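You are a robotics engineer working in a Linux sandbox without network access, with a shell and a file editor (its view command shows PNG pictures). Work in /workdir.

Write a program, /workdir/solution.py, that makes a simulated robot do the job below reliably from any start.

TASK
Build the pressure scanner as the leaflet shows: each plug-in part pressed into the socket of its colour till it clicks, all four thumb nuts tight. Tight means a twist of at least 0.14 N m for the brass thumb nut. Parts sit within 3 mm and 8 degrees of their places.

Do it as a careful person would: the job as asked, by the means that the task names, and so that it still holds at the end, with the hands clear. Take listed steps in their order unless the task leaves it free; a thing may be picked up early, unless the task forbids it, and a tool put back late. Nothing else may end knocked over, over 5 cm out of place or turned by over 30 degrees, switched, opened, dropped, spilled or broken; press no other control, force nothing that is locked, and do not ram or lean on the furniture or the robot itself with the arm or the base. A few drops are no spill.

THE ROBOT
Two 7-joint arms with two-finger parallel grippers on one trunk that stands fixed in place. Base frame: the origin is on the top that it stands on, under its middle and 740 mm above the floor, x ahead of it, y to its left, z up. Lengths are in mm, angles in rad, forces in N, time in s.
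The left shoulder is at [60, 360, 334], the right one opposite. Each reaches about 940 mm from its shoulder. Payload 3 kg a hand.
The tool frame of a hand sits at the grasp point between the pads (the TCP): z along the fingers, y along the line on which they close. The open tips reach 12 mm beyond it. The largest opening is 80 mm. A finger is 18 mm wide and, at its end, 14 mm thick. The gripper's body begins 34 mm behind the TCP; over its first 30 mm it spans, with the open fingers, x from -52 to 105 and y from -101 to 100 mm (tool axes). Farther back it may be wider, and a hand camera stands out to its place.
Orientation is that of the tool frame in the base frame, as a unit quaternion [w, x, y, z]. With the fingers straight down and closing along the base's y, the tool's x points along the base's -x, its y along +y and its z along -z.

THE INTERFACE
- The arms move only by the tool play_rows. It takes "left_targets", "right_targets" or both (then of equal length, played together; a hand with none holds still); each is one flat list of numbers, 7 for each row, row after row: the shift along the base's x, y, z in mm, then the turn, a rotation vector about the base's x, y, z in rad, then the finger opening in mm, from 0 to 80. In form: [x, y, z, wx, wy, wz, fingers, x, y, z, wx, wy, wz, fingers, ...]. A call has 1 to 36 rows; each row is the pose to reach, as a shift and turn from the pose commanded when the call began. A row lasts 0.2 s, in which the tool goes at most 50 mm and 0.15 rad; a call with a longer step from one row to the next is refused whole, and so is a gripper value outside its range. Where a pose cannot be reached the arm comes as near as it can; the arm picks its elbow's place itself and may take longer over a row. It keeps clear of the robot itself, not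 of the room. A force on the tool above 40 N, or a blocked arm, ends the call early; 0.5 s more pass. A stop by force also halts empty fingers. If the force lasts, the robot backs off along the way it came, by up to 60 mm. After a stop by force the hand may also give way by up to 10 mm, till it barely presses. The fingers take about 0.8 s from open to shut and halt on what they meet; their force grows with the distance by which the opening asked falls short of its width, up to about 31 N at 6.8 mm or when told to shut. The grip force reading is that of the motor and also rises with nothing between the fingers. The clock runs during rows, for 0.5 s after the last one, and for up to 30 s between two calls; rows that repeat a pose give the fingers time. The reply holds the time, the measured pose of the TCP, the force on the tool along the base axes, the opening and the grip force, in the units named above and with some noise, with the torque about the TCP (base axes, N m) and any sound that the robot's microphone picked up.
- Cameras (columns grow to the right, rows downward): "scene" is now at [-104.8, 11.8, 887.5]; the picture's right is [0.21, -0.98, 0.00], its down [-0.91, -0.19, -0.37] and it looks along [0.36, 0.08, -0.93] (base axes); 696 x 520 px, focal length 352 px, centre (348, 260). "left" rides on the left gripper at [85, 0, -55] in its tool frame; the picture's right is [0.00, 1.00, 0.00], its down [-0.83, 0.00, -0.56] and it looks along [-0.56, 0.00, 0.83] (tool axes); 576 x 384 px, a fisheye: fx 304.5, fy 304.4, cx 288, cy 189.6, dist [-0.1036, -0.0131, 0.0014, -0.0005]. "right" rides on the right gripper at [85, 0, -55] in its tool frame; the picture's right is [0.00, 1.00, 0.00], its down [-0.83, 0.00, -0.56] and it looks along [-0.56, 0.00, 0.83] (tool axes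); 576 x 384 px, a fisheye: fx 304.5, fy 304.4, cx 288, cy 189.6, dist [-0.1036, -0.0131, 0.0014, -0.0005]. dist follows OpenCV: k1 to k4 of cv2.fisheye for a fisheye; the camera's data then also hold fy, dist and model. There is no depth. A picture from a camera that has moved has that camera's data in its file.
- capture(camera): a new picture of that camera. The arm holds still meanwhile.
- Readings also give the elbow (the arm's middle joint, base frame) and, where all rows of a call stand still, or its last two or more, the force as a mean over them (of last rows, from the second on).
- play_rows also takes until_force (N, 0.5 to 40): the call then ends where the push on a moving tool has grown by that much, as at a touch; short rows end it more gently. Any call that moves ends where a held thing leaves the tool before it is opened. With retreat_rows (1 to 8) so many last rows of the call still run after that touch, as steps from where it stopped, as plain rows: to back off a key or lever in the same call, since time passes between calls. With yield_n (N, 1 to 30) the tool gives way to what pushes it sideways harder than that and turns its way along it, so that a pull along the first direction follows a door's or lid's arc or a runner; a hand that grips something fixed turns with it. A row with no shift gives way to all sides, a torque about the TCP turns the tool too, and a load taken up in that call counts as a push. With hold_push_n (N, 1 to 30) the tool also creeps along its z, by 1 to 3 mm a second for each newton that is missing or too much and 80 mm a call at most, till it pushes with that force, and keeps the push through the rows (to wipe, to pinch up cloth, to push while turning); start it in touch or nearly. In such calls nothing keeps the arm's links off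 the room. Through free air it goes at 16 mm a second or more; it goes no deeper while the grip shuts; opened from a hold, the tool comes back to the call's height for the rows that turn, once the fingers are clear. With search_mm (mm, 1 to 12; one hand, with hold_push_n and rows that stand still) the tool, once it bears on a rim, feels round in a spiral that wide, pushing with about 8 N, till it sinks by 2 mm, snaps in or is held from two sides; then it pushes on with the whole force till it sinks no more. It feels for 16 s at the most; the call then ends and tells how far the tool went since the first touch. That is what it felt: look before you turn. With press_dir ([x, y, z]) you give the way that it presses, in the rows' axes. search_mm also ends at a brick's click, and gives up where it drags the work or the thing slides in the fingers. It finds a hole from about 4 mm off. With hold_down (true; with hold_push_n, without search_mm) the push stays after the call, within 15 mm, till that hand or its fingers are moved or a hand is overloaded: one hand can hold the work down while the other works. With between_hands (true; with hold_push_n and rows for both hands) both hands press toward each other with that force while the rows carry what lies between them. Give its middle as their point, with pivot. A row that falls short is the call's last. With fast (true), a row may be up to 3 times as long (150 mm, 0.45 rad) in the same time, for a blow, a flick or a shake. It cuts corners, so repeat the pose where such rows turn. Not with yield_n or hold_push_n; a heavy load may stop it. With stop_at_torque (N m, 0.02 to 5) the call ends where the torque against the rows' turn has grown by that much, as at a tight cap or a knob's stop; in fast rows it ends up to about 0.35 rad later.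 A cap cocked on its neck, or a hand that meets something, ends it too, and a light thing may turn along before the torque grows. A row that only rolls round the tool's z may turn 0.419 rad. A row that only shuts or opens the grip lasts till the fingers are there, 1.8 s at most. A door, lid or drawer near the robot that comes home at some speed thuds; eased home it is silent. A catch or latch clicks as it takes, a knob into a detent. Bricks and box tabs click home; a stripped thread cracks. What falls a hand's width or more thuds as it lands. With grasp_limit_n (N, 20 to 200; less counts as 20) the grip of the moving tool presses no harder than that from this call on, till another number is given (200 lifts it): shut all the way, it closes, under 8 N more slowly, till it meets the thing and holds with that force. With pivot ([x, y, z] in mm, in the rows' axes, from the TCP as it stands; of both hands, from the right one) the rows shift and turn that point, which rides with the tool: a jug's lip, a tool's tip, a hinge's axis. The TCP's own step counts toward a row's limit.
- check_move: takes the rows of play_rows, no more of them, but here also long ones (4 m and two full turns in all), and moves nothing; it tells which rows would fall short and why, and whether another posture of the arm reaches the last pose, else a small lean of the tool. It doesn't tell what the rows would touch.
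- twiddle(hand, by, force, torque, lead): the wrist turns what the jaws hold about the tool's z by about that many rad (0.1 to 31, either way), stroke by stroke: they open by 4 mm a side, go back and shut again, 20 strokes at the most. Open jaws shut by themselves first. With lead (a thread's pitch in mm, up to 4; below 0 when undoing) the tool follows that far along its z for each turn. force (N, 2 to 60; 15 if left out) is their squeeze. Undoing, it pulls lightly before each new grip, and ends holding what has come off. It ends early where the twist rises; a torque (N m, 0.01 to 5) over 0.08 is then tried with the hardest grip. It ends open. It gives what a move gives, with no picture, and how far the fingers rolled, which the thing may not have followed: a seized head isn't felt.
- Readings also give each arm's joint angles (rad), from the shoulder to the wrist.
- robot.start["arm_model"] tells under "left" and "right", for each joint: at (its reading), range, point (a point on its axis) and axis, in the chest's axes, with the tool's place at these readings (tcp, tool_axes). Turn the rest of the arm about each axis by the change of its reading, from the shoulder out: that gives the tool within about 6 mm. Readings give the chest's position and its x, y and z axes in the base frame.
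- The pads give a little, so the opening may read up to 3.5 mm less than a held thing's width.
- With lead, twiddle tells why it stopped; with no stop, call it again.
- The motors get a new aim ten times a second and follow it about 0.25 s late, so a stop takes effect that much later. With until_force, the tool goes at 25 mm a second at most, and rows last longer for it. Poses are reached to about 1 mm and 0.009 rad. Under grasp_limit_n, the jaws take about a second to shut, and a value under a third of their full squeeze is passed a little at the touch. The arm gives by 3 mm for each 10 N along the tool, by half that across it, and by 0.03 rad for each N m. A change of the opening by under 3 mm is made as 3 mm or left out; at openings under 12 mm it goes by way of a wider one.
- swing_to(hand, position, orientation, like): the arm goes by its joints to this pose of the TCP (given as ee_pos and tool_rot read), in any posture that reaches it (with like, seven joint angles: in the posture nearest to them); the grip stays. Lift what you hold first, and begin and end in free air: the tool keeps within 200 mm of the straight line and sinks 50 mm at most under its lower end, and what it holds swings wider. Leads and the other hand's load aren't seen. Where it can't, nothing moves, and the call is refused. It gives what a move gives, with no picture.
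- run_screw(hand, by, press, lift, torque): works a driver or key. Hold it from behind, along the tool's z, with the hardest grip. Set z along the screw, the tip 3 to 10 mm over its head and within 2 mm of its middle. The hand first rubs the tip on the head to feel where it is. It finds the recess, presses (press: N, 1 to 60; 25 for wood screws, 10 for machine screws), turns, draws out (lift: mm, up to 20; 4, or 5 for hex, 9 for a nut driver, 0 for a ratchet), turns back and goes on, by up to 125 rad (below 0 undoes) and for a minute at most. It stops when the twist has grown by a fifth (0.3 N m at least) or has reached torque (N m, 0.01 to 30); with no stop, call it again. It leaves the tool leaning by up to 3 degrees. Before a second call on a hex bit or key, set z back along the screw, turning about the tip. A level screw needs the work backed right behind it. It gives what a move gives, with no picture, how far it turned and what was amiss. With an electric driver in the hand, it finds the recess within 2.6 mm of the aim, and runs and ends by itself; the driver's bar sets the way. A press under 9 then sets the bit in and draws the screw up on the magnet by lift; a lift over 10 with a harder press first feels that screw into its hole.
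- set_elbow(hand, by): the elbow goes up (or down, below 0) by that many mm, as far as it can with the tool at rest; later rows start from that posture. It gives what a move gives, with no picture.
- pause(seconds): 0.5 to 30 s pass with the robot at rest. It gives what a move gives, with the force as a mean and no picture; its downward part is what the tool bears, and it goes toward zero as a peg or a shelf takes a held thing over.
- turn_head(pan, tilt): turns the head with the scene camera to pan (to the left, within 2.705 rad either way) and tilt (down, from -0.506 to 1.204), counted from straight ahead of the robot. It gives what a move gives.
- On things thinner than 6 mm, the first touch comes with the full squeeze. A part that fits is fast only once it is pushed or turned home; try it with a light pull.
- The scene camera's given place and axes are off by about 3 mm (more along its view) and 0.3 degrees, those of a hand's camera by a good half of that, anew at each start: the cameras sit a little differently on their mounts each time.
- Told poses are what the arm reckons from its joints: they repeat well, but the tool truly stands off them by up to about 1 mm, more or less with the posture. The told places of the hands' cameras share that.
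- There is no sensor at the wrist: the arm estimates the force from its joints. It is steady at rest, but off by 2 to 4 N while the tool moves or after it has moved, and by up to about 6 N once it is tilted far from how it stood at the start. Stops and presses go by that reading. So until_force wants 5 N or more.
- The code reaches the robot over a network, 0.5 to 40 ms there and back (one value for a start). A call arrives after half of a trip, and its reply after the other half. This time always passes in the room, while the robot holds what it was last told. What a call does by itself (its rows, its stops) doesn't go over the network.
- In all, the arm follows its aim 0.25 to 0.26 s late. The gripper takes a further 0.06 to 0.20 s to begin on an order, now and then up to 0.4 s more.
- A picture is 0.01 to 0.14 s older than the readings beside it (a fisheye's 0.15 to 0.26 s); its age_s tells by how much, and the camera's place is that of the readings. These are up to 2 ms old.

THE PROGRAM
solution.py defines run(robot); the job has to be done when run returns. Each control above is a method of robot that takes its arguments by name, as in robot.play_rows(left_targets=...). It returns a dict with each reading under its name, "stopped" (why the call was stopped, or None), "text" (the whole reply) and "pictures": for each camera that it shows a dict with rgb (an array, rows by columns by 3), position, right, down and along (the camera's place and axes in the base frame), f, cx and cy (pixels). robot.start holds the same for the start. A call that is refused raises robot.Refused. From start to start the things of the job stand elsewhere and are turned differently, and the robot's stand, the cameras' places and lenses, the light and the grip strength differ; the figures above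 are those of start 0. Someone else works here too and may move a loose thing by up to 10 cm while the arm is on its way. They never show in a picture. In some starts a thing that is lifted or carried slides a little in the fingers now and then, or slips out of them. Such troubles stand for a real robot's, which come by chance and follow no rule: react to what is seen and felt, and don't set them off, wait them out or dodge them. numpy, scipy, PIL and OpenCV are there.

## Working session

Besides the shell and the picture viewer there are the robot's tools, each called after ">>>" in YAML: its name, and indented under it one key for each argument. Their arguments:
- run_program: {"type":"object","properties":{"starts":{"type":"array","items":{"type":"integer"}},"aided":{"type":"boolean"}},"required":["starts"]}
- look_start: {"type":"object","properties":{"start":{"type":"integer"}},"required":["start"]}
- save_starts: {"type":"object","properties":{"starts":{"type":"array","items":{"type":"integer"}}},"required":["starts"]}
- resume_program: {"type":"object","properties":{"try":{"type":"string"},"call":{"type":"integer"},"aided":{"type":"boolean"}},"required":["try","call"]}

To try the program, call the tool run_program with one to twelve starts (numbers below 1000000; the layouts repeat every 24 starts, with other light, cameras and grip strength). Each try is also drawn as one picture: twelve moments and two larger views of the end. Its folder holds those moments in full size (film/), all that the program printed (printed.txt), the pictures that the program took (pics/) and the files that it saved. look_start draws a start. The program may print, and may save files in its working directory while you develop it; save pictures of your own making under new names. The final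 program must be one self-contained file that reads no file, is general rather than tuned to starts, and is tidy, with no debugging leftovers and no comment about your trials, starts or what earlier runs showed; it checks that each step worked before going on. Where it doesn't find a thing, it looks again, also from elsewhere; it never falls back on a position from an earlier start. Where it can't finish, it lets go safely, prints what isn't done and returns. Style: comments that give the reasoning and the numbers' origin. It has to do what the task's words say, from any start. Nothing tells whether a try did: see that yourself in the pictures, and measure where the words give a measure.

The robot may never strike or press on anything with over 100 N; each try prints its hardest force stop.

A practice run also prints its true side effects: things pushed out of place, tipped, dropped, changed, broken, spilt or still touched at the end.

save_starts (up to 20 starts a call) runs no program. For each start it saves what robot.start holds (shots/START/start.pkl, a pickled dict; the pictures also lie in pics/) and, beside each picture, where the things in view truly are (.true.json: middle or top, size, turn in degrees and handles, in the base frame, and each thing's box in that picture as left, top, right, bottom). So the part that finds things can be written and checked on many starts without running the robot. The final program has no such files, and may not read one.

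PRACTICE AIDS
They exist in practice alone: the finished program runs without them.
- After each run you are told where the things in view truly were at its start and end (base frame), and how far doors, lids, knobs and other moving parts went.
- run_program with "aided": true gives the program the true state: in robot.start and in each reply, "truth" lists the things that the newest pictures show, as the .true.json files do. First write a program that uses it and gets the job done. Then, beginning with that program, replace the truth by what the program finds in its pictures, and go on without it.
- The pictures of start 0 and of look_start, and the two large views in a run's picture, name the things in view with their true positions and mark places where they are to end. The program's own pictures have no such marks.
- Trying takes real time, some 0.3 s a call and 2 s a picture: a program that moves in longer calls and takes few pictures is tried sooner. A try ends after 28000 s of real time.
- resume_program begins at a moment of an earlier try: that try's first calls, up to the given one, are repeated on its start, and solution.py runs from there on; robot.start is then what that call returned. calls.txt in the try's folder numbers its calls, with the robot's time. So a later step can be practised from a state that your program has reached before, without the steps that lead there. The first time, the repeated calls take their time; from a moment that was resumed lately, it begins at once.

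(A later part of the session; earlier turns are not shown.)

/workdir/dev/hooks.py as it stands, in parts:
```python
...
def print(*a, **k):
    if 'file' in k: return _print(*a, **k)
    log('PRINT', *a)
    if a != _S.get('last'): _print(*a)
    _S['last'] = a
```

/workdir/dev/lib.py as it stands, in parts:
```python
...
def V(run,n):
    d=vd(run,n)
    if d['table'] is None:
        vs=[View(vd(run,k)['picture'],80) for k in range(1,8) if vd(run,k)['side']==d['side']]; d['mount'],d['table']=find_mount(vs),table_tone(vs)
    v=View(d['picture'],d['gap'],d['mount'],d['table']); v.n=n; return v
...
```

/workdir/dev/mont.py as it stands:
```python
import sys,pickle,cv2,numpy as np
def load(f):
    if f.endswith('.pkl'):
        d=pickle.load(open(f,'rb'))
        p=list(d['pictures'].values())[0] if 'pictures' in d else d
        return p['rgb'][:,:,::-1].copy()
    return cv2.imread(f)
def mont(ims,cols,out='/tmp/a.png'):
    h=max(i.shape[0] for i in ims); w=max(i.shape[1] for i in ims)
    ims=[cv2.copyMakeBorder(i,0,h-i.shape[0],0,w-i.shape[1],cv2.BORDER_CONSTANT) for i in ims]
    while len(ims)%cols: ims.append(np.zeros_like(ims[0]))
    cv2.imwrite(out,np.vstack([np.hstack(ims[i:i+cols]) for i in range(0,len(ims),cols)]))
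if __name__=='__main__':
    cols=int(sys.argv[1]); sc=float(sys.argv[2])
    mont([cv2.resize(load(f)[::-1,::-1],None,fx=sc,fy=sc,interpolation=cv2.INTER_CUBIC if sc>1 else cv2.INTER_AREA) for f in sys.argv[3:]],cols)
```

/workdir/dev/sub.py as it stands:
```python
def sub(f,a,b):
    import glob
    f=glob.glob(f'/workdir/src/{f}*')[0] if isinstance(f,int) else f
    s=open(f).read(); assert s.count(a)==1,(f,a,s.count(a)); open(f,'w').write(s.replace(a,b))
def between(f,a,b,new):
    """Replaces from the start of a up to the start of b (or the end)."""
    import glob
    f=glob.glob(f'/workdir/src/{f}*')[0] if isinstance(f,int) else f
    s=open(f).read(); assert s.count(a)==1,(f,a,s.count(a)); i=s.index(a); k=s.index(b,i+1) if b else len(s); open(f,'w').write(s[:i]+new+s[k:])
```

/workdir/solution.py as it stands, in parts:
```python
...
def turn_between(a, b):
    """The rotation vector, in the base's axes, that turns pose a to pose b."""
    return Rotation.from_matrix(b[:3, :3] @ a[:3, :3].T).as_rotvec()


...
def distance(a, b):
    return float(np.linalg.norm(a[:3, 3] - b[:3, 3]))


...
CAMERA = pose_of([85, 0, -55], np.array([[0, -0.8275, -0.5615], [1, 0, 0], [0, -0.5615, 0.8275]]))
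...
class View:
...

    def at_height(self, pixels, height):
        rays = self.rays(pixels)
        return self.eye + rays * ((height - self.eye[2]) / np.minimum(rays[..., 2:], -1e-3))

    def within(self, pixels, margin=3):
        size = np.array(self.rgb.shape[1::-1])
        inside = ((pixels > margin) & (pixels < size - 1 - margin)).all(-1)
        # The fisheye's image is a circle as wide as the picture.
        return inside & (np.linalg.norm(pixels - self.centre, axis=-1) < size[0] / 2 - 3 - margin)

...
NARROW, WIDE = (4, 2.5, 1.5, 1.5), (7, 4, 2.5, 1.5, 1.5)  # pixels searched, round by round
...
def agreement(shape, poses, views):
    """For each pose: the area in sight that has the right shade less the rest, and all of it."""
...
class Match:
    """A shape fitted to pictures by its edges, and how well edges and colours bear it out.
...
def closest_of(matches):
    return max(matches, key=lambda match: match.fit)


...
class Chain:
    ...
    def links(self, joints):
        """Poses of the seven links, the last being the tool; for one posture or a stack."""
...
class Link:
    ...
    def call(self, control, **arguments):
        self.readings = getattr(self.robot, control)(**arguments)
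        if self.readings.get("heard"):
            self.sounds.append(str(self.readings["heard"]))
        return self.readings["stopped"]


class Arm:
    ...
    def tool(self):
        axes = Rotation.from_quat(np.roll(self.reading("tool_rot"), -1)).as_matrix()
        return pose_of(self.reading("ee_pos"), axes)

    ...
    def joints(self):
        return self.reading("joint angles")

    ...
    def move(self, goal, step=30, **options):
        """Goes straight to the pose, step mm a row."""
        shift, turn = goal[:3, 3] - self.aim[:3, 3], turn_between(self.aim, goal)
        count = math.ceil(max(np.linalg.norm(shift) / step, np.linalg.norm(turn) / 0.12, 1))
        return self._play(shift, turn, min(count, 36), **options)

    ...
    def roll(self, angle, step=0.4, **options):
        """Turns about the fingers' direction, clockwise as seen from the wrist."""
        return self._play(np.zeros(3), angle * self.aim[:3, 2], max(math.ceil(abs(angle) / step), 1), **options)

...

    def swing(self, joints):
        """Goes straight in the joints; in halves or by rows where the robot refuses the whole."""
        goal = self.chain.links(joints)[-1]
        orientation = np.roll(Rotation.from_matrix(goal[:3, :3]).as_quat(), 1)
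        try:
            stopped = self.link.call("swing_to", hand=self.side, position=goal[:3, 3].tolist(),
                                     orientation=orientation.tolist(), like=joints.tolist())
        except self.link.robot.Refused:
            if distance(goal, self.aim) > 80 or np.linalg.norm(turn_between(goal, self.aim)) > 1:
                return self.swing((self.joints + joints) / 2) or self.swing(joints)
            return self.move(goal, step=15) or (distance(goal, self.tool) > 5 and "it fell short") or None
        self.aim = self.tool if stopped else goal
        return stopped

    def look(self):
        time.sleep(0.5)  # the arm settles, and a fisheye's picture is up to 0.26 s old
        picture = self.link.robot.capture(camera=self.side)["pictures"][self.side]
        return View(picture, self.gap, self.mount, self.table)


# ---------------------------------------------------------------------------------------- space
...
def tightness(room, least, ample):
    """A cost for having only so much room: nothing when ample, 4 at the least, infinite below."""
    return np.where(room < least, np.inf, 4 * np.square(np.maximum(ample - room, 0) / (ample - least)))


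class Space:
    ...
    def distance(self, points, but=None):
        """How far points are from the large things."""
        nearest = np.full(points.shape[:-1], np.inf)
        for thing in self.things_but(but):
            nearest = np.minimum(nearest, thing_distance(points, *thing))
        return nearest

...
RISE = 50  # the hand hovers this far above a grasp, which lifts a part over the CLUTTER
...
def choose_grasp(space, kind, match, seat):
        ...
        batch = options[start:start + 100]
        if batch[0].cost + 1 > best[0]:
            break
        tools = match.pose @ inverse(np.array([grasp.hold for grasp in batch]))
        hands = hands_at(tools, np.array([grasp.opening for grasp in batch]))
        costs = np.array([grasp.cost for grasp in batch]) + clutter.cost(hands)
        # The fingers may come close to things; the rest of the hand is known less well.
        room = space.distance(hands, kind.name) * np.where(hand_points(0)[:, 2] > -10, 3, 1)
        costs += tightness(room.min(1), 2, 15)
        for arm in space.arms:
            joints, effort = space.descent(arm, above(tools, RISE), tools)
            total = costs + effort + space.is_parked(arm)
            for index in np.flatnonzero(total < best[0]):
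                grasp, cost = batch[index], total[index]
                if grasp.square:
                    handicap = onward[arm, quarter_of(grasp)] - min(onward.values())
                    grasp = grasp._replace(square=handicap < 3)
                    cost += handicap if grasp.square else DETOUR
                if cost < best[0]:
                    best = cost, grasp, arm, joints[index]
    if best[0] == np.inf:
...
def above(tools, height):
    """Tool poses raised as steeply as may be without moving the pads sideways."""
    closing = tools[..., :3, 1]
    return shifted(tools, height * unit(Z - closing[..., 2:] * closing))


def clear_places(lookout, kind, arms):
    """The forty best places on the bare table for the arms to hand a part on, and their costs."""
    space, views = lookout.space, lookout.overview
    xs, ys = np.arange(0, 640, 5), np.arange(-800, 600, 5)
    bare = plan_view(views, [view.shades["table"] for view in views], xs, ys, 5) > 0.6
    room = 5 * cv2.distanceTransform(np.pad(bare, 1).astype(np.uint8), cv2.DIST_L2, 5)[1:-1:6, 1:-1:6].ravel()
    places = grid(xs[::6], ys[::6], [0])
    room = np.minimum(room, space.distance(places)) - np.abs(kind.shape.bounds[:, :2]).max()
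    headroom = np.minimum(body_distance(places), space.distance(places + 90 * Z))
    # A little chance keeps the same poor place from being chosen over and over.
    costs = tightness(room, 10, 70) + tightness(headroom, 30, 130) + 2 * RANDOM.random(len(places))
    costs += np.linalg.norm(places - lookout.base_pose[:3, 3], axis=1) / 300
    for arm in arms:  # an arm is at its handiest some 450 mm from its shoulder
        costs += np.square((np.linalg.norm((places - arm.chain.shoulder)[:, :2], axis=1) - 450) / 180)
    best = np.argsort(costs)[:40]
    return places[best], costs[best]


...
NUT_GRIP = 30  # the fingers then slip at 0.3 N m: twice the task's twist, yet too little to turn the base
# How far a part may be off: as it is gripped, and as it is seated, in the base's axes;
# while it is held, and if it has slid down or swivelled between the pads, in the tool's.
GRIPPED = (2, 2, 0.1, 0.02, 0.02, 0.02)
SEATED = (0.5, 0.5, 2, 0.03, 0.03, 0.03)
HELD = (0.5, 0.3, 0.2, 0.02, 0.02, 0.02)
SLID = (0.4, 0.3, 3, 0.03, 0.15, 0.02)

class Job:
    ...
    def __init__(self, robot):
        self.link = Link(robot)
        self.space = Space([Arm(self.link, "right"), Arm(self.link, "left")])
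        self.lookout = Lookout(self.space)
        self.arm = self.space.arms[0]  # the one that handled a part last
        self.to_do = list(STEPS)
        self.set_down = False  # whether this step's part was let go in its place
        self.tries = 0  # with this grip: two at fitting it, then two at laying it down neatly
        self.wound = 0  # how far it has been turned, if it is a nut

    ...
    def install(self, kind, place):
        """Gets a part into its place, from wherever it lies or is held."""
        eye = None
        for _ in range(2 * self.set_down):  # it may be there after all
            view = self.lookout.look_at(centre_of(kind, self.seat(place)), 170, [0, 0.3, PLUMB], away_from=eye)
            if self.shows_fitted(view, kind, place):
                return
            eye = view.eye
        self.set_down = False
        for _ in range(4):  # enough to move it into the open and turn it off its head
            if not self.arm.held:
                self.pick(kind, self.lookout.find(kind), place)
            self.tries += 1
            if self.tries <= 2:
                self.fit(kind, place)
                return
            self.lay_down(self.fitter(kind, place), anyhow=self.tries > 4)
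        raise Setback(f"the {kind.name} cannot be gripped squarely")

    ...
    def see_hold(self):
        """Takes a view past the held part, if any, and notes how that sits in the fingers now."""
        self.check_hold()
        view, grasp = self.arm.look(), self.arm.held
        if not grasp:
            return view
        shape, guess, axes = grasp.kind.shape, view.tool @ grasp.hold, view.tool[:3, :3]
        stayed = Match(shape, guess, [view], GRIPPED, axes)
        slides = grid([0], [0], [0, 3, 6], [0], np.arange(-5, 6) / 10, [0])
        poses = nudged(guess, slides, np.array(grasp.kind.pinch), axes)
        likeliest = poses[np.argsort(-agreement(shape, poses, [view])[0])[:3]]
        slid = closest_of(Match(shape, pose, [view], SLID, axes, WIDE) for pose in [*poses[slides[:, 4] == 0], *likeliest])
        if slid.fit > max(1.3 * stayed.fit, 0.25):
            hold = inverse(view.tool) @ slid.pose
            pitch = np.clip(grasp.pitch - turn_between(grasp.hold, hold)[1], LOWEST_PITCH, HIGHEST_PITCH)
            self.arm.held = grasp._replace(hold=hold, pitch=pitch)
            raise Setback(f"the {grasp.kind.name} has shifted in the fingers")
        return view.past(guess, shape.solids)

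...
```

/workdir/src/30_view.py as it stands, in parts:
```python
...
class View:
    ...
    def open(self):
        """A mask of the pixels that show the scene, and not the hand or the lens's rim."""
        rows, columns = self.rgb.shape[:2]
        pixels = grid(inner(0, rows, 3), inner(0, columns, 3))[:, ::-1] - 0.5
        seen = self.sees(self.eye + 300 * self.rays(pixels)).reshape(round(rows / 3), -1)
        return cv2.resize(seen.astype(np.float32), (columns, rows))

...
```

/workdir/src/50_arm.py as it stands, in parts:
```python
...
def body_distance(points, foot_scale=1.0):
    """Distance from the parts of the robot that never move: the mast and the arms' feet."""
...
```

```bash
cd /workdir && dev/lg 040_37 -g 'STEP|!!|hover|GRASP|DONE' | head -60
```

```text
c20 STEP 0 sensor board (0, 0, 21)
c25 GRASP right cost 0.0 square True lay 0.00 open 19.0 [115.3 165.3 15.5] yaw 3 tilt 179.9 room [6.]
c26 !! call Refused it found no way there; nothing moved
c27 !! call Refused it found no way there; nothing moved
c29 hover f0.56 e0.70 c0.59 [-0.4 -0.1 0.2] ERR [-1.3 -0.9 -0.4] tilt 0
c32 !! pick Setback the fingers did not get down round the sensor board
c33 STEP 0 sensor board (0, 0, 21)
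c37 GRASP right cost 0.0 square True lay 0.00 open 19.0 [114.9 165. 15.5] yaw -177 tilt 179.9 room [7.1]
c38 !! call Refused it found no way there; nothing moved
c39 !! call Refused it found no way there; nothing moved
c40 !! call Refused it found no way there; nothing moved
c41 !! pick Setback the arm was stopped on its way
c41 STEP 0 sensor board (0, 0, 21)
c45 GRASP right cost 1.2 square True lay 0.00 open 41.0 [114.9 161.4 15.5] yaw 93 tilt 179.9 room [7.1]
c46 !! call Refused it found no way there; nothing moved
c47 !! call Refused it found no way there; nothing moved
c48 !! call Refused it found no way there; nothing moved
c50 hover f0.62 e0.71 c0.75 [0.5 -0.4 0.3] ERR [-1. -1. -0.3] tilt 0
c53 !! pick Setback the fingers did not get down round the sensor board
c53 STEP 0 sensor board (0, 0, 21)
c57 GRASP left cost 7.3 square False lay 0.65 open 41.0 [115.1 161.6 18.5] yaw 93 tilt 142.8 room [27.8]
c62 hover f0.65 e0.73 c0.79 [1.7 0.6 -0.1] ERR [0.3 -0.1 -0.7] tilt 0
c80 GRASP right cost 0.0 square True lay 0.00 open 41.0 [482.9 -286.7 15.4] yaw -120 tilt 179.8 room [81.1]
c85 hover f0.61 e0.71 c0.72 [-1. -1.2 0.3] ERR [-1.1 -0.4 -0.4] tilt 0
c100 DONE sensor board
c100 STEP 1 white sensor (48, -32, 24.3)
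c106 GRASP left cost 0.0 square True lay 0.00 open 26.0 [277.1 -259.7 19.5] yaw 45 tilt 180.0 room [33.]
c109 hover f0.57 e0.61 c0.86 [0.4 -0.2 -0. ] ERR [1.6 0.2 0.2] tilt 0
c125 DONE white sensor
c125 STEP 2 blue sensor (16, -32, 24.3)
c132 GRASP left cost 0.0 square True lay 0.00 open 26.0 [130.4 -98.8 19.5] yaw 75 tilt 180.0 room [26.2]
c135 hover f0.42 e0.54 c0.56 [0.2 -0.3 -0. ] ERR [0.7 1.1 0.2] tilt 0
c142 !! see_hold Setback the blue sensor has shifted in the fingers
c142 STEP 2 blue sensor (16, -32, 24.3)
c152 DONE blue sensor
c152 STEP 3 yellow sensor (-16, -32, 24.3)
c166 GRASP left cost 0.9 square False lay 0.00 open 26.0 [178.3 -81.2 22.5] yaw 36 tilt 180.0 room [37.9]
c169 hover f0.48 e0.59 c0.61 [0.5 -0.1 -0. ] ERR [1.9 0.7 0.2] tilt 0
c176 !! see_hold Setback the yellow sensor has shifted in the fingers
c176 STEP 3 yellow sensor (-16, -32, 24.3)
c187 GRASP right cost 0.6 square True lay 0.00 open 23.0 [422.2 -77.9 19.5] yaw -30 tilt 180.0 room [83.9]
c192 hover f0.53 e0.63 c0.66 [-2.4 -1.6 -0. ] ERR [-1.1 -0.6 0.2] tilt 0
c207 DONE yellow sensor
c207 STEP 4 red sensor (-48, -32, 24.3)
c212 GRASP right cost 0.0 square True lay 0.00 open 26.0 [102.9 39.2 19.5] yaw -126 tilt 180.0 room [19.3]
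c216 hover f0.01 e0.07 c-0.73 [1.1 -8.2 -0. ] ERR [0.1 -9. 0.2] tilt 0
c216 !! pick Setback the red sensor is no longer where it was
c216 STEP 4 red sensor (-48, -32, 24.3)
c220 GRASP right cost 0.0 square True lay 0.00 open 26.0 [102.8 39.2 19.5] yaw -126 tilt 180.0 room [19.8]
c224 hover f0.01 e0.08 c-0.73 [-1.9 -11.2 -0. ] ERR [-3.1 -12. 0.2] tilt 0
c224 !! pick Setback the red sensor is no longer where it was
c224 STEP 4 red sensor (-48, -32, 24.3)
c228 GRASP left cost 0.0 square True lay 0.00 open 26.0 [102.8 39.3 19.5] yaw -126 tilt 180.0 room [19.5]
c233 hover f0.03 e0.11 c-0.51 [8.7 18.7 0. ] ERR [7.5 18. 0.3] tilt 0
c233 !! pick Setback the red sensor is no longer where it was
c233 STEP 4 red sensor (-48, -32, 24.3)
c239 GRASP right cost 6.8 square False lay -0.40 open 26.0 [104.3 41.1 19. ] yaw 55 tilt 157.1 room [26.]
c243 hover f0.38 e0.46 c0.66 [-0.3 -0.3 -0. ] ERR [-1.4 -1.1 0.2] tilt 0
c259 GRASP right cost 0.0 square True lay 0.00 open 26.0 [513.3 -231. 19.5] yaw 179 tilt 180.0 room [87.1]
c262 hover f0.48 e0.55 c0.74 [0.9 0.2 -0. ] ERR [-0.1 -0.7 0.2] tilt 0Exception ignored on flushing sys.stdout:
BrokenPipeError: [Errno 32] Broken pipe
```

```bash
cd /workdir && cat dev/lib.py | head -60; dev/lg 040_37 212 217 -a; dev/lg 040_37 25 54 -a
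```

```text
import os; os.environ["OPENBLAS_NUM_THREADS"]=os.environ["OMP_NUM_THREADS"]="1"
import sys,glob,pickle,json,os
sys.path.insert(0,'/workdir/dev')
from mont import mont
for _f in sorted(glob.glob('/workdir/src/*.py')): exec(compile(open(_f).read(),_f,'exec'))
np.set_printoptions(precision=2,suppress=True,linewidth=170)
def pic(f):
    d=pickle.load(open(f,'rb')); return list(d['pictures'].values())[0]
def overlay(v,items,sc=3,crop=None,pad=12,size=None):
    pts=[v.outline(s,p)[1] for s,p in items]
    allp=np.vstack(pts) if pts else np.zeros((0,2))
    H,W=v.rgb.shape[:2]
    if crop is None or not len(allp): x0,y0,x1,y1=0,0,W,H
    else:
        c=(allp.min(0)+allp.max(0))/2; h=(allp.max(0)-allp.min(0))/2+pad
        if size: h[:]=h.max()
        x0,y0=np.maximum(c-h,0).astype(int); x1,y1=np.minimum(c+h,[W,H]).astype(int)
    if size: sc=size/max(x1-x0,y1-y0)
    im=cv2.resize(np.clip(v.rgb[y0:y1,x0:x1,::-1],0,255).astype(np.uint8),None,fx=sc,fy=sc,interpolation=cv2.INTER_CUBIC)
    for k,P in enumerate(pts):
        for x,y in P: cv2.circle(im,(int(((x-x0+.5)*sc-.5)*16),int(((y-y0+.5)*sc-.5)*16)),14,[(255,0,255),(255,255,0),(0,255,255)][k%3],-1,cv2.LINE_AA,4)
    return im
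RUNS={int(d.split('start')[1]):d for d in sorted(glob.glob('/workdir/runs/02[1-3]_start*')) if os.path.exists(d+'/truth.pkl')}
_m={}
def raw(f):
    r=pickle.load(open(f,'rb')); side=list(r['pictures'])[0]; return r,side
def mounts(d):
    if d not in _m:
        if not os.path.exists(d+'/mounts.pk'):
            rs=[raw(f) for f in sorted(glob.glob(d+'/survey*.pkl'))]
            vs={s:[View(r['pictures'][s],80) for r,k in rs if k==s] for s in('left','right')}
            pickle.dump({s:(find_mount(v),table_tone(v)) for s,v in vs.items()},open(d+'/mounts.pk','wb'))
        _m[d]=pickle.load(open(d+'/mounts.pk','rb'))
    return _m[d]
def view(f):
    r,side=raw(f); return View(r['pictures'][side],r['gap'],*mounts(os.path.dirname(f))[side])
def truth_of(d):
    out=[]
    for f in sorted(glob.glob(d+'/survey*.pkl')):
        for t in raw(f)[0]['truth']:
            if not any(t['name']==u['name'] and np.linalg.norm(np.subtract(t['centre'],u['centre']))<5 for u in out): out.append(t)
    return out
def short(n):
    return {'scanner base':'base','sensor board':'sensor board','logger board':'logger board','brass thumb nut':'nut','steel spacer':'spacer','controller module':'controller','terminal block':'terminal'}.get(n,n.split()[0])
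KIND={'base':BASE,'sensor board':SENSOR_BOARD,'logger board':LOGGER_BOARD,'nut':NUT,'spacer':SPACER,'controller':CONTROLLER,'terminal':TERMINAL,**{k.name.split()[0]:k for k,_ in STEPS[1:5]}}
import multiprocessing as mp
cv2.setNumThreads(1)
def pmap(f,J):
    with mp.Pool(2) as p: return p.map(f,list(J),1)
def rd(run): return run if os.path.isdir(run) else sorted(glob.glob(f'/workdir/runs/{run}'.replace('_','_start')))[-1]
def vd(run,n): return pickle.load(open(f'{rd(run)}/v{n:03d}.pkl','rb'))
def V(run,n):
    d=vd(run,n)
    if d['table'] is None:
        vs=[View(vd(run,k)['picture'],80) for k in range(1,8) if vd(run,k)['side']==d['side']]; d['mount'],d['table']=find_mount(vs),table_tone(vs)
    v=View(d['picture'],d['gap'],d['mount'],d['table']); v.n=n; return v
def job_at(run,n):
    """The job's state at view n."""
    d=vd(run,n); st=pickle.load(open('/workdir/shots/0/start.pkl','rb'))
    class R: start=st
c212 view 58 right [191.1 39.6 145. ]
c212 fit red sensor [57, 58] q0.38 e0.59 c0.65 [102.9 39.2 -0. ] yaw -126 tilt 0.0 ERR [-1.1 -0.8 0.2] tilt 0
c212 GRASP right cost 0.0 square True lay 0.00 open 26.0 [102.9 39.2 19.5] yaw -126 tilt 180.0 room [19.3]
c213 . play_ r [109.7 40.5 93.2] F [0.7 0.7 0.1] gap 26.2
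c214 . swing r [222.8 39.3 114.9] F [-1. 0.3 0.2] gap 26.2
c215 . swing r [102.7 39.1 69.6] F [0.6 0.9 -0.1] gap 26.2
c216 view 59 right [53.5 -27.8 121. ]
c216 hover f0.01 e0.07 c-0.73 [1.1 -8.2 -0. ] ERR [0.1 -9. 0.2] tilt 0
c216 !! pick Setback the red sensor is no longer where it was
c216 PRINT Trying again: the red sensor is no longer where it was.
c216 STEP 4 red sensor (-48, -32, 24.3)
c217 . swing r [130.7 67.9 104.3] F [1.1 -1.6 0.1] gap 26.2
c25 view 9 right [111.4 42.9 183.1]
c25 fit sensor board [8, 9] q0.43 e0.60 c0.73 [115.1 169.2 0. ] yaw -177 tilt 0.1 ERR [-0.9 -0.8 -0.6] tilt 0
c25 GRASP right cost 0.0 square True lay 0.00 open 19.0 [115.3 165.3 15.5] yaw 3 tilt 179.9 room [6.]
c26 . play_ r [112.2 125.9 131.1] F [1.5 -0.2 -0.9] gap 19.0
c26 !! call Refused it found no way there; nothing moved
c27 . swing r [106.8 145.5 95.6] F [-0.5 -0.6 1.6] gap 19.0
c27 !! call Refused it found no way there; nothing moved
c28 . play_ r [114.2 163.3 68.4] F [-0.2 -1.3 0.4] gap 19.0
c29 view 10 right [195.8 160.2 120. ]
c29 hover f0.56 e0.70 c0.59 [-0.4 -0.1 0.2] ERR [-1.3 -0.9 -0.4] tilt 0
c30 . play_ r [114.2 163.1 68.5] F [-0.3 -1.4 0.6] gap 19.0
c31 . play_ r [114.5 164.1 65.6] F [0.7 -1.2 0.1] gap 19.0 uf
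c32 . play_ r [114.5 164.1 65.6] F [0.7 -1.3 0.1] gap 19.0
c32 !! pick Setback the fingers did not get down round the sensor board
c32 PRINT Trying again: the fingers did not get down round the sensor board.
c33 . play_ r [114.7 163.9 79.8] F [-0.4 -0.3 -1.7] gap 19.0 uf
c33 STEP 0 sensor board (0, 0, 21)
c34 . swing r [155.1 169.5 144.2] F [0.8 -0.9 1.5] gap 19.0
c35 view 11 right [115.8 169.2 233.1]
c36 . swing r [132.3 140.2 126.1] F [0.6 0.2 -0.9] gap 19.0
c37 view 12 right [189.2 81. 177.5]
c37 fit sensor board [11, 12] q0.54 e0.71 c0.77 [114.7 169. 0. ] yaw -177 tilt 0.1 ERR [-1.3 -1. -0.6] tilt 0
c37 GRASP right cost 0.0 square True lay 0.00 open 19.0 [114.9 165. 15.5] yaw -177 tilt 179.9 room [7.1]
c38 . play_ r [132.5 140.1 125.9] F [0.8 0.1 -0.8] gap 19.0
c38 !! call Refused it found no way there; nothing moved
c39 . swing r [123.8 154.3 97. ] F [1.3 -1.2 0. ] gap 19.0
c39 !! call Refused it found no way there; nothing moved
c40 . swing r [119.1 159.6 81.3] F [-0.3 -0.3 0.9] gap 19.0
c40 !! call Refused it found no way there; nothing moved
c41 . play_ r [117. 162.2 74.8] F [-0.4 -0.7 0.1] gap 19.0
c41 !! pick Setback the arm was stopped on its way
c41 PRINT Trying again: the arm was stopped on its way.
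c41 STEP 0 sensor board (0, 0, 21)
c42 . swing r [154.6 169.4 144.2] F [1.7 -2.2 -1.6] gap 19.0
c43 view 13 right [114.7 168.7 233.1]
c44 . swing r [132. 139.9 126.4] F [1.5 -0.6 -0.2] gap 19.0
c45 view 14 right [188.9 81. 178.6]
c45 fit sensor board [13, 14] q0.54 e0.71 c0.76 [114.5 169.4 0. ] yaw -177 tilt 0.1 ERR [-1.5 -0.6 -0.6] tilt 0
c45 GRASP right cost 1.2 square True lay 0.00 open 41.0 [114.9 161.4 15.5] yaw 93 tilt 179.9 room [7.1]
c46 . play_ r [132.2 139.8 126.4] F [1.4 -0.6 -0.1] gap 41.0
c46 !! call Refused it found no way there; nothing moved
c47 . swing r [124. 152.3 97.5] F [-0.1 -0.5 -0.4] gap 41.0
c47 !! call Refused it found no way there; nothing moved
c48 . swing r [120. 157. 81.7] F [1.1 -0.5 0.8] gap 41.0
c48 !! call Refused it found no way there; nothing moved
c49 . play_ r [116.5 160.2 69.1] F [-0.1 -1.1 1.2] gap 41.0
c50 view 15 right [123.3 241.4 120.6]
c50 hover f0.62 e0.71 c0.75 [0.5 -0.4 0.3] ERR [-1. -1. -0.3] tilt 0
c51 . play_ r [116.4 160.2 69.2] F [-0.2 -0.9 1.1] gap 41.0
c52 . play_ r [116.4 160.2 69.2] F [0. -0.9 1.2] gap 41.0 uf
c53 . play_ r [116.4 160.2 69.2] F [0. -1. 1.2] gap 41.0
c53 !! pick Setback the fingers did not get down round the sensor board
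c53 PRINT Trying again: the fingers did not get down round the sensor board.
c53 STEP 0 sensor board (0, 0, 21)
c54 . swing r [130.2 132.5 143.8] F [2. 0.1 -2.1] gap 41.0
```

```bash
cd /workdir && cat > /tmp/t.py <<'E'
exec(open('dev/lib.py').read())
v=V('040_37',59)
cv2.imwrite('/tmp/a.png',np.clip(v.rgb[...,::-1],0,255).astype(np.uint8))
sight=np.linspace([102.9,39.2,12],v.eye,12)
print(body_distance(sight))
E
python3 /tmp/t.py
```

```text
[60.11 53.83 47.72 41.84 35.23 24.69 14.67  7.45  2.95 -0.78  9.13 19.05]
```

View /tmp/a.png

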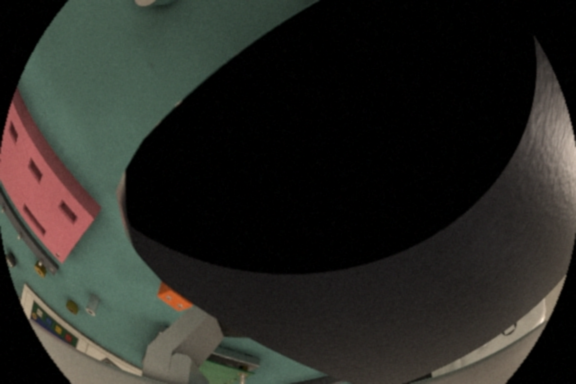

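```bash
cd /workdir && cp -r src /tmp/src_040 && cat > /tmp/e.py <<'E'
exec(open('dev/sub.py').read())
between(60,'    def swing(self, joints):','    def look(self):','''    def swing(self, joints):
        """Goes straight in the joints; in halves or by rows where the robot would not do so in one."""
        way = np.linspace(self.joints, joints, 9)
        tools = self.chain.links(way)[:, -1]
        goal, places = tools[-1], tools[:, :3, 3]
        # Rather than stray 200 mm from the straight line, the robot takes a way of its own.
        if np.linalg.norm(places - np.linspace(places[0], places[-1], 9), axis=1).max() > 150:
            return self.swing(way[4]) or self.swing(joints)
        orientation = np.roll(Rotation.from_matrix(goal[:3, :3]).as_quat(), 1)
        try:
            stopped = self.link.call("swing_to", hand=self.side, position=places[-1].tolist(),
                                     orientation=orientation.tolist(), like=joints.tolist())
        except self.link.robot.Refused:
            if distance(goal, self.aim) > 80 or np.linalg.norm(turn_between(goal, self.aim)) > 1:
                return self.swing(way[4]) or self.swing(joints)
            return self.move(goal, step=15) or (distance(goal, self.tool) > 5 and "it fell short") or None
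        self.aim = self.tool if stopped else goal
        return stopped

''')
sub(80,'''        costs += tightness(room.min(1), 2, 15)
''','''        costs += tightness(room.min(1), 2, 15)
        # The part is looked at once more from just above, and the mast must not hide it then.
        eyes = (above(tools, RISE) @ CAMERA)[:, :3, 3]
        costs += tightness(body_distance(np.linspace(tools[:, :3, 3], eyes, 12)).min(0), 1, 8)
''')
sub(80,'''    best = np.argsort(costs)[:40]
''','''    troubled = [np.linalg.norm((places - tool[:3, 3])[:, :2], axis=1) < 150 for _, tool in space.mishaps[-2:]]
    best = np.argsort(costs + 3 * np.any(troubled, 0))[:40]
''')
sub(90,'anyhow=self.tries > 4','anyhow=self.tries > 6')
sub(90,'two at fitting it, then two at laying it down neatly','two at fitting it, then four at laying it down neatly')
sub(90,'''        likeliest = poses[np.argsort(-agreement(shape, poses, [view])[0])[:3]]
        slid = closest_of(Match(shape, pose, [view], SLID, axes, WIDE) for pose in [*poses[slides[:, 4] == 0], *likeliest])
''','''        likeliest = [*poses[slides[:, 4] == 0], *poses[np.argsort(-agreement(shape, poses, [view])[0])[:3]]]
        slid = closest_of(Match(shape, pose, [view], SLID, axes, WIDE) for pose in likeliest)
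''')
E
python3 /tmp/e.py && cat src/*.py > solution.py && awk 'length>120{print FILENAME": "FNR": "length}' solution.py; python3 -m pyflakes solution.py 2>&1 | head; python3 -m pycodestyle --max-line-length=120 solution.py 2>&1 | head; python3 - <<'E'
import ast,re
s=open('/workdir/solution.py').read()
t=ast.parse(s)
names=set()
for n in ast.walk(t):
    if isinstance(n,(ast.FunctionDef,ast.ClassDef)): names.add(n.name)
for n in t.body:
    if isinstance(n,ast.Assign):
        for m in ast.walk(n.targets[0]):
            if isinstance(m,ast.Name): names.add(m.id)
    if isinstance(n,(ast.Import,ast.ImportFrom)):
        for a in n.names: names.add(a.asname or a.name)
used={}
for n in ast.walk(t):
    if isinstance(n,ast.Name) and isinstance(n.ctx,ast.Load): used[n.id]=used.get(n.id,0)+1
    if isinstance(n,ast.Attribute): used[n.attr]=used.get(n.attr,0)+1
print([n for n in names if n not in used])
# blank-line runs
print([ (i+1) for i,m in enumerate(re.finditer(r'\n{4,}',s))], [s[:m.start()].count('\n')+1 for m in re.finditer(r'\n{4,}',s)])
print([(s[:m.start()].count('\n')+1, len(m.group(1))) for m in re.finditer(r'(\n+)# ----',s)])
E
```

```text
python3.13: No module named pyflakes
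python3.13: No module named pycodestyle
['__init__', 'HELD', 'at_height']
[1] [106]
[(15, 3), (106, 4), (166, 3), (325, 3), (440, 2), (596, 3), (701, 3), (854, 2), (999, 2), (1137, 3), (1344, 3), (1496, 3), (1724, 3)]
```

```bash
cd /workdir && cat > /tmp/e.py <<'E'
exec(open('dev/sub.py').read())
import glob
between(30,'    def at_height(self','    def within(','')
sub(90,'''# How far a part may be off: as it is gripped, and as it is seated, in the base's axes;
# while it is held, and if it has slid down or swivelled between the pads, in the tool's.
''','''# How far a part may be off: as it is gripped, as it is seated, and (in the tool's axes) if it
# has slid down or swivelled between the pads.
''')
sub(90,'HELD = (0.5, 0.3, 0.2, 0.02, 0.02, 0.02)\n','')
for k,f in enumerate(sorted(glob.glob('src/*.py'))):
    s=open(f).read().strip('\n')
    open(f,'w').write(('\n\n' if k else '')+s+'\n')
E
python3 /tmp/e.py && cat src/*.py > solution.py && python3 -c "import solution" && sed -n 1,22p solution.py; grep -n -i -E 'start [0-9]|trial|debug|earlier run|practice|truth' solution.py; cat dev/t_feas.py | head -40
```

```text
"""Builds the pressure scanner in the order of its leaflet.

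Lengths are in mm, angles in rad, forces in N. A pose is a 4 x 4 matrix in the base frame.
"""
import contextlib
import copy
import functools
import heapq
import math
import time
import typing

import cv2
import numpy as np
from scipy.spatial.transform import Rotation


# ------------------------------------------------------------------------------------ geometry

X, Y, Z = np.eye(3)


exec(open('/workdir/dev/lib.py').read())
def truths(s):
    T=[]
    for f in glob.glob(f'/workdir/shots/{s}/pics/*.true.json'):
        j=json.load(open(f)); j=j if isinstance(j,list) else j.get('things',j)
        for t in j:
            if not any(t['name']==u['name'] and np.linalg.norm(np.subtract(t['centre'],u['centre']))<3 for u in T): T.append(t)
    return [t for t in T if short(t['name']) in KIND]
def tpose(t):
    k=KIND[short(t['name'])]; R=rotation(np.radians(t['yaw'])*Z)@rotation(np.radians(t['tilt'] if t['tilt']>30 else 0)*Y)
    return pose_of(t['centre']-R@k.shape.middle,R)
class NoClutter:
    def __init__(s,*a): pass
    def cost(s,h): return 0
Clutter=NoClutter
def mk(s):
    st=pickle.load(open(f'/workdir/shots/{s}/start.pkl','rb'))
    class R: start=st
    st['left_joint angles']=st['right_joint angles']=PARKED
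    j=Job(R); T=truths(s)
    for t in T:
        k=KIND[short(t['name'])]
        if k.large: j.space.things[k.name]=k.shape,tpose(t)
    return j,T
def job(s):
    j,T=mk(s); out=[]
    for k,place in STEPS:
        c=[t for t in T if KIND[short(t['name'])].name==k.name]
        if c:
            t=c[0]; T.remove(t)
            class m: pose=tpose(t); views=[]
            try:
                g,arm,q=choose_grasp(j.space,k,m,j.seat(place)); tl=(m.pose@inverse(g.hold))[None]; e=j.space.descent(arm,above(tl,RISE),tl)[1][0]
                try: r=len(j.space.route(arm,q))
                except Setback: r='NO ROUTE'
                if e>3.5 or r=='NO ROUTE': out.append(f"{s} {k.name} {t['centre']} t{t['tilt']} {arm.side} c{g.cost:.1f} e{e:.1f} q5 {q[4]:.1f} route {r}")
            except (Setback,Impasse) as e: out.append(f"{s} {k.name} {t['centre']} t{t['tilt']} FAIL {e}")
        j.add_to_work(k,place)
    print('\n'.join(out) or f'{s} ok',flush=True)
if __name__=='__main__': pmap(job,range(24))
```

```bash
cd /workdir && time python3 dev/t_feas.py 2>&1 | tail -50
```

```text
0 yellow sensor [54.0, -154.0, 12.0] t0 right c0.0 e8.4 q5 -2.5 route 1
1 yellow sensor [78.0, -230.0, 12.0] t0 left c6.8 e3.7 q5 -0.0 route 1
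1 terminal block [34.0, -175.0, 10.0] t0 left c6.4 e4.6 q5 -1.3 route 1
3 thumb nut [212.0, 244.0, 6.0] t0 right c1.2 e3.9 q5 -0.1 route 1
2 yellow sensor [373.0, -448.0, 12.0] t0 right c0.0 e3.5 q5 1.2 route 2
2 spacer [293.0, -402.0, 10.0] t0 right c0.0 e4.3 q5 -2.5 route 1
4 ok
5 controller [284.0, -466.0, 8.0] t0 right c0.0 e4.8 q5 -2.5 route 1
6 ok
7 spacer [118.0, -147.0, 10.0] t0 right c0.0 e4.8 q5 2.5 route 1
8 yellow sensor [251.0, -471.0, 12.0] t0 right c0.0 e5.1 q5 -2.5 route 1
9 ok
10 thumb nut [288.0, 172.0, 6.0] t0 left c0.0 e5.1 q5 -1.5 route 2
10 controller [28.0, -230.0, 8.0] t0 left c10.1 e4.4 q5 0.1 route 1
11 white sensor [309.0, -164.0, 9.0] t90 left c7.7 e3.8 q5 -2.2 route 2
12 blue sensor [113.0, 16.0, 12.0] t0 right c0.0 e4.5 q5 -0.2 route 1
12 spacer [261.0, -346.0, 10.0] t0 right c0.0 e5.7 q5 -2.5 route 1
13 sensor board [116.0, 170.0, 8.0] t0 right c0.0 e3.9 q5 -0.1 route 1
13 red sensor [104.0, 40.0, 12.0] t0 right c0.0 e3.9 q5 -0.5 route 1
13 spacer [85.0, -71.0, 10.0] t0 left c0.0 e3.7 q5 -0.8 route 1
14 spacer [261.0, -374.0, 10.0] t0 right c0.0 e5.7 q5 -2.5 route 1
16 controller [-3.0, -194.0, 8.0] t0 left c8.1 e4.8 q5 1.0 route 1
15 red sensor [-30.0, -204.0, 12.0] t0 right c6.4 e8.6 q5 -2.5 route 2
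17 sensor board [211.0, 410.0, 18.0] t7 right c7.1 e3.6 q5 -0.7 route 1
17 white sensor [309.0, -202.0, 12.0] t0 right c0.0 e5.5 q5 2.5 route 1
18 red sensor [164.0, -145.0, 12.0] t0 right c0.0 e5.5 q5 2.5 route 1
18 spacer [298.0, -207.0, 10.0] t0 right c0.0 e5.0 q5 2.5 route 1
19 controller [378.0, -387.0, 8.0] t0 right c0.0 e4.0 q5 1.3 route 2
21 ok
20 spacer [95.0, 53.0, 10.0] t0 right c0.0 e3.6 q5 -0.5 route 1
20 controller [130.0, -239.0, 8.0] t0 left c6.8 e4.2 q5 0.3 route 1
23 terminal block [245.0, -227.0, 10.0] t0 right c0.0 e4.6 q5 2.5 route 1
22 logger board [70.0, 205.0, 6.0] t0 right c6.8 e3.6 q5 -1.1 route 1
real	3m35.470s
user	6m55.195s
sys	0m4.081s
```

```bash
cd /workdir && cat src/*.py > solution.py && python3 -c "import solution" && md5sum solution.py
```

```text
701eda2021e0a1924900223d3b97d53c  solution.py
```

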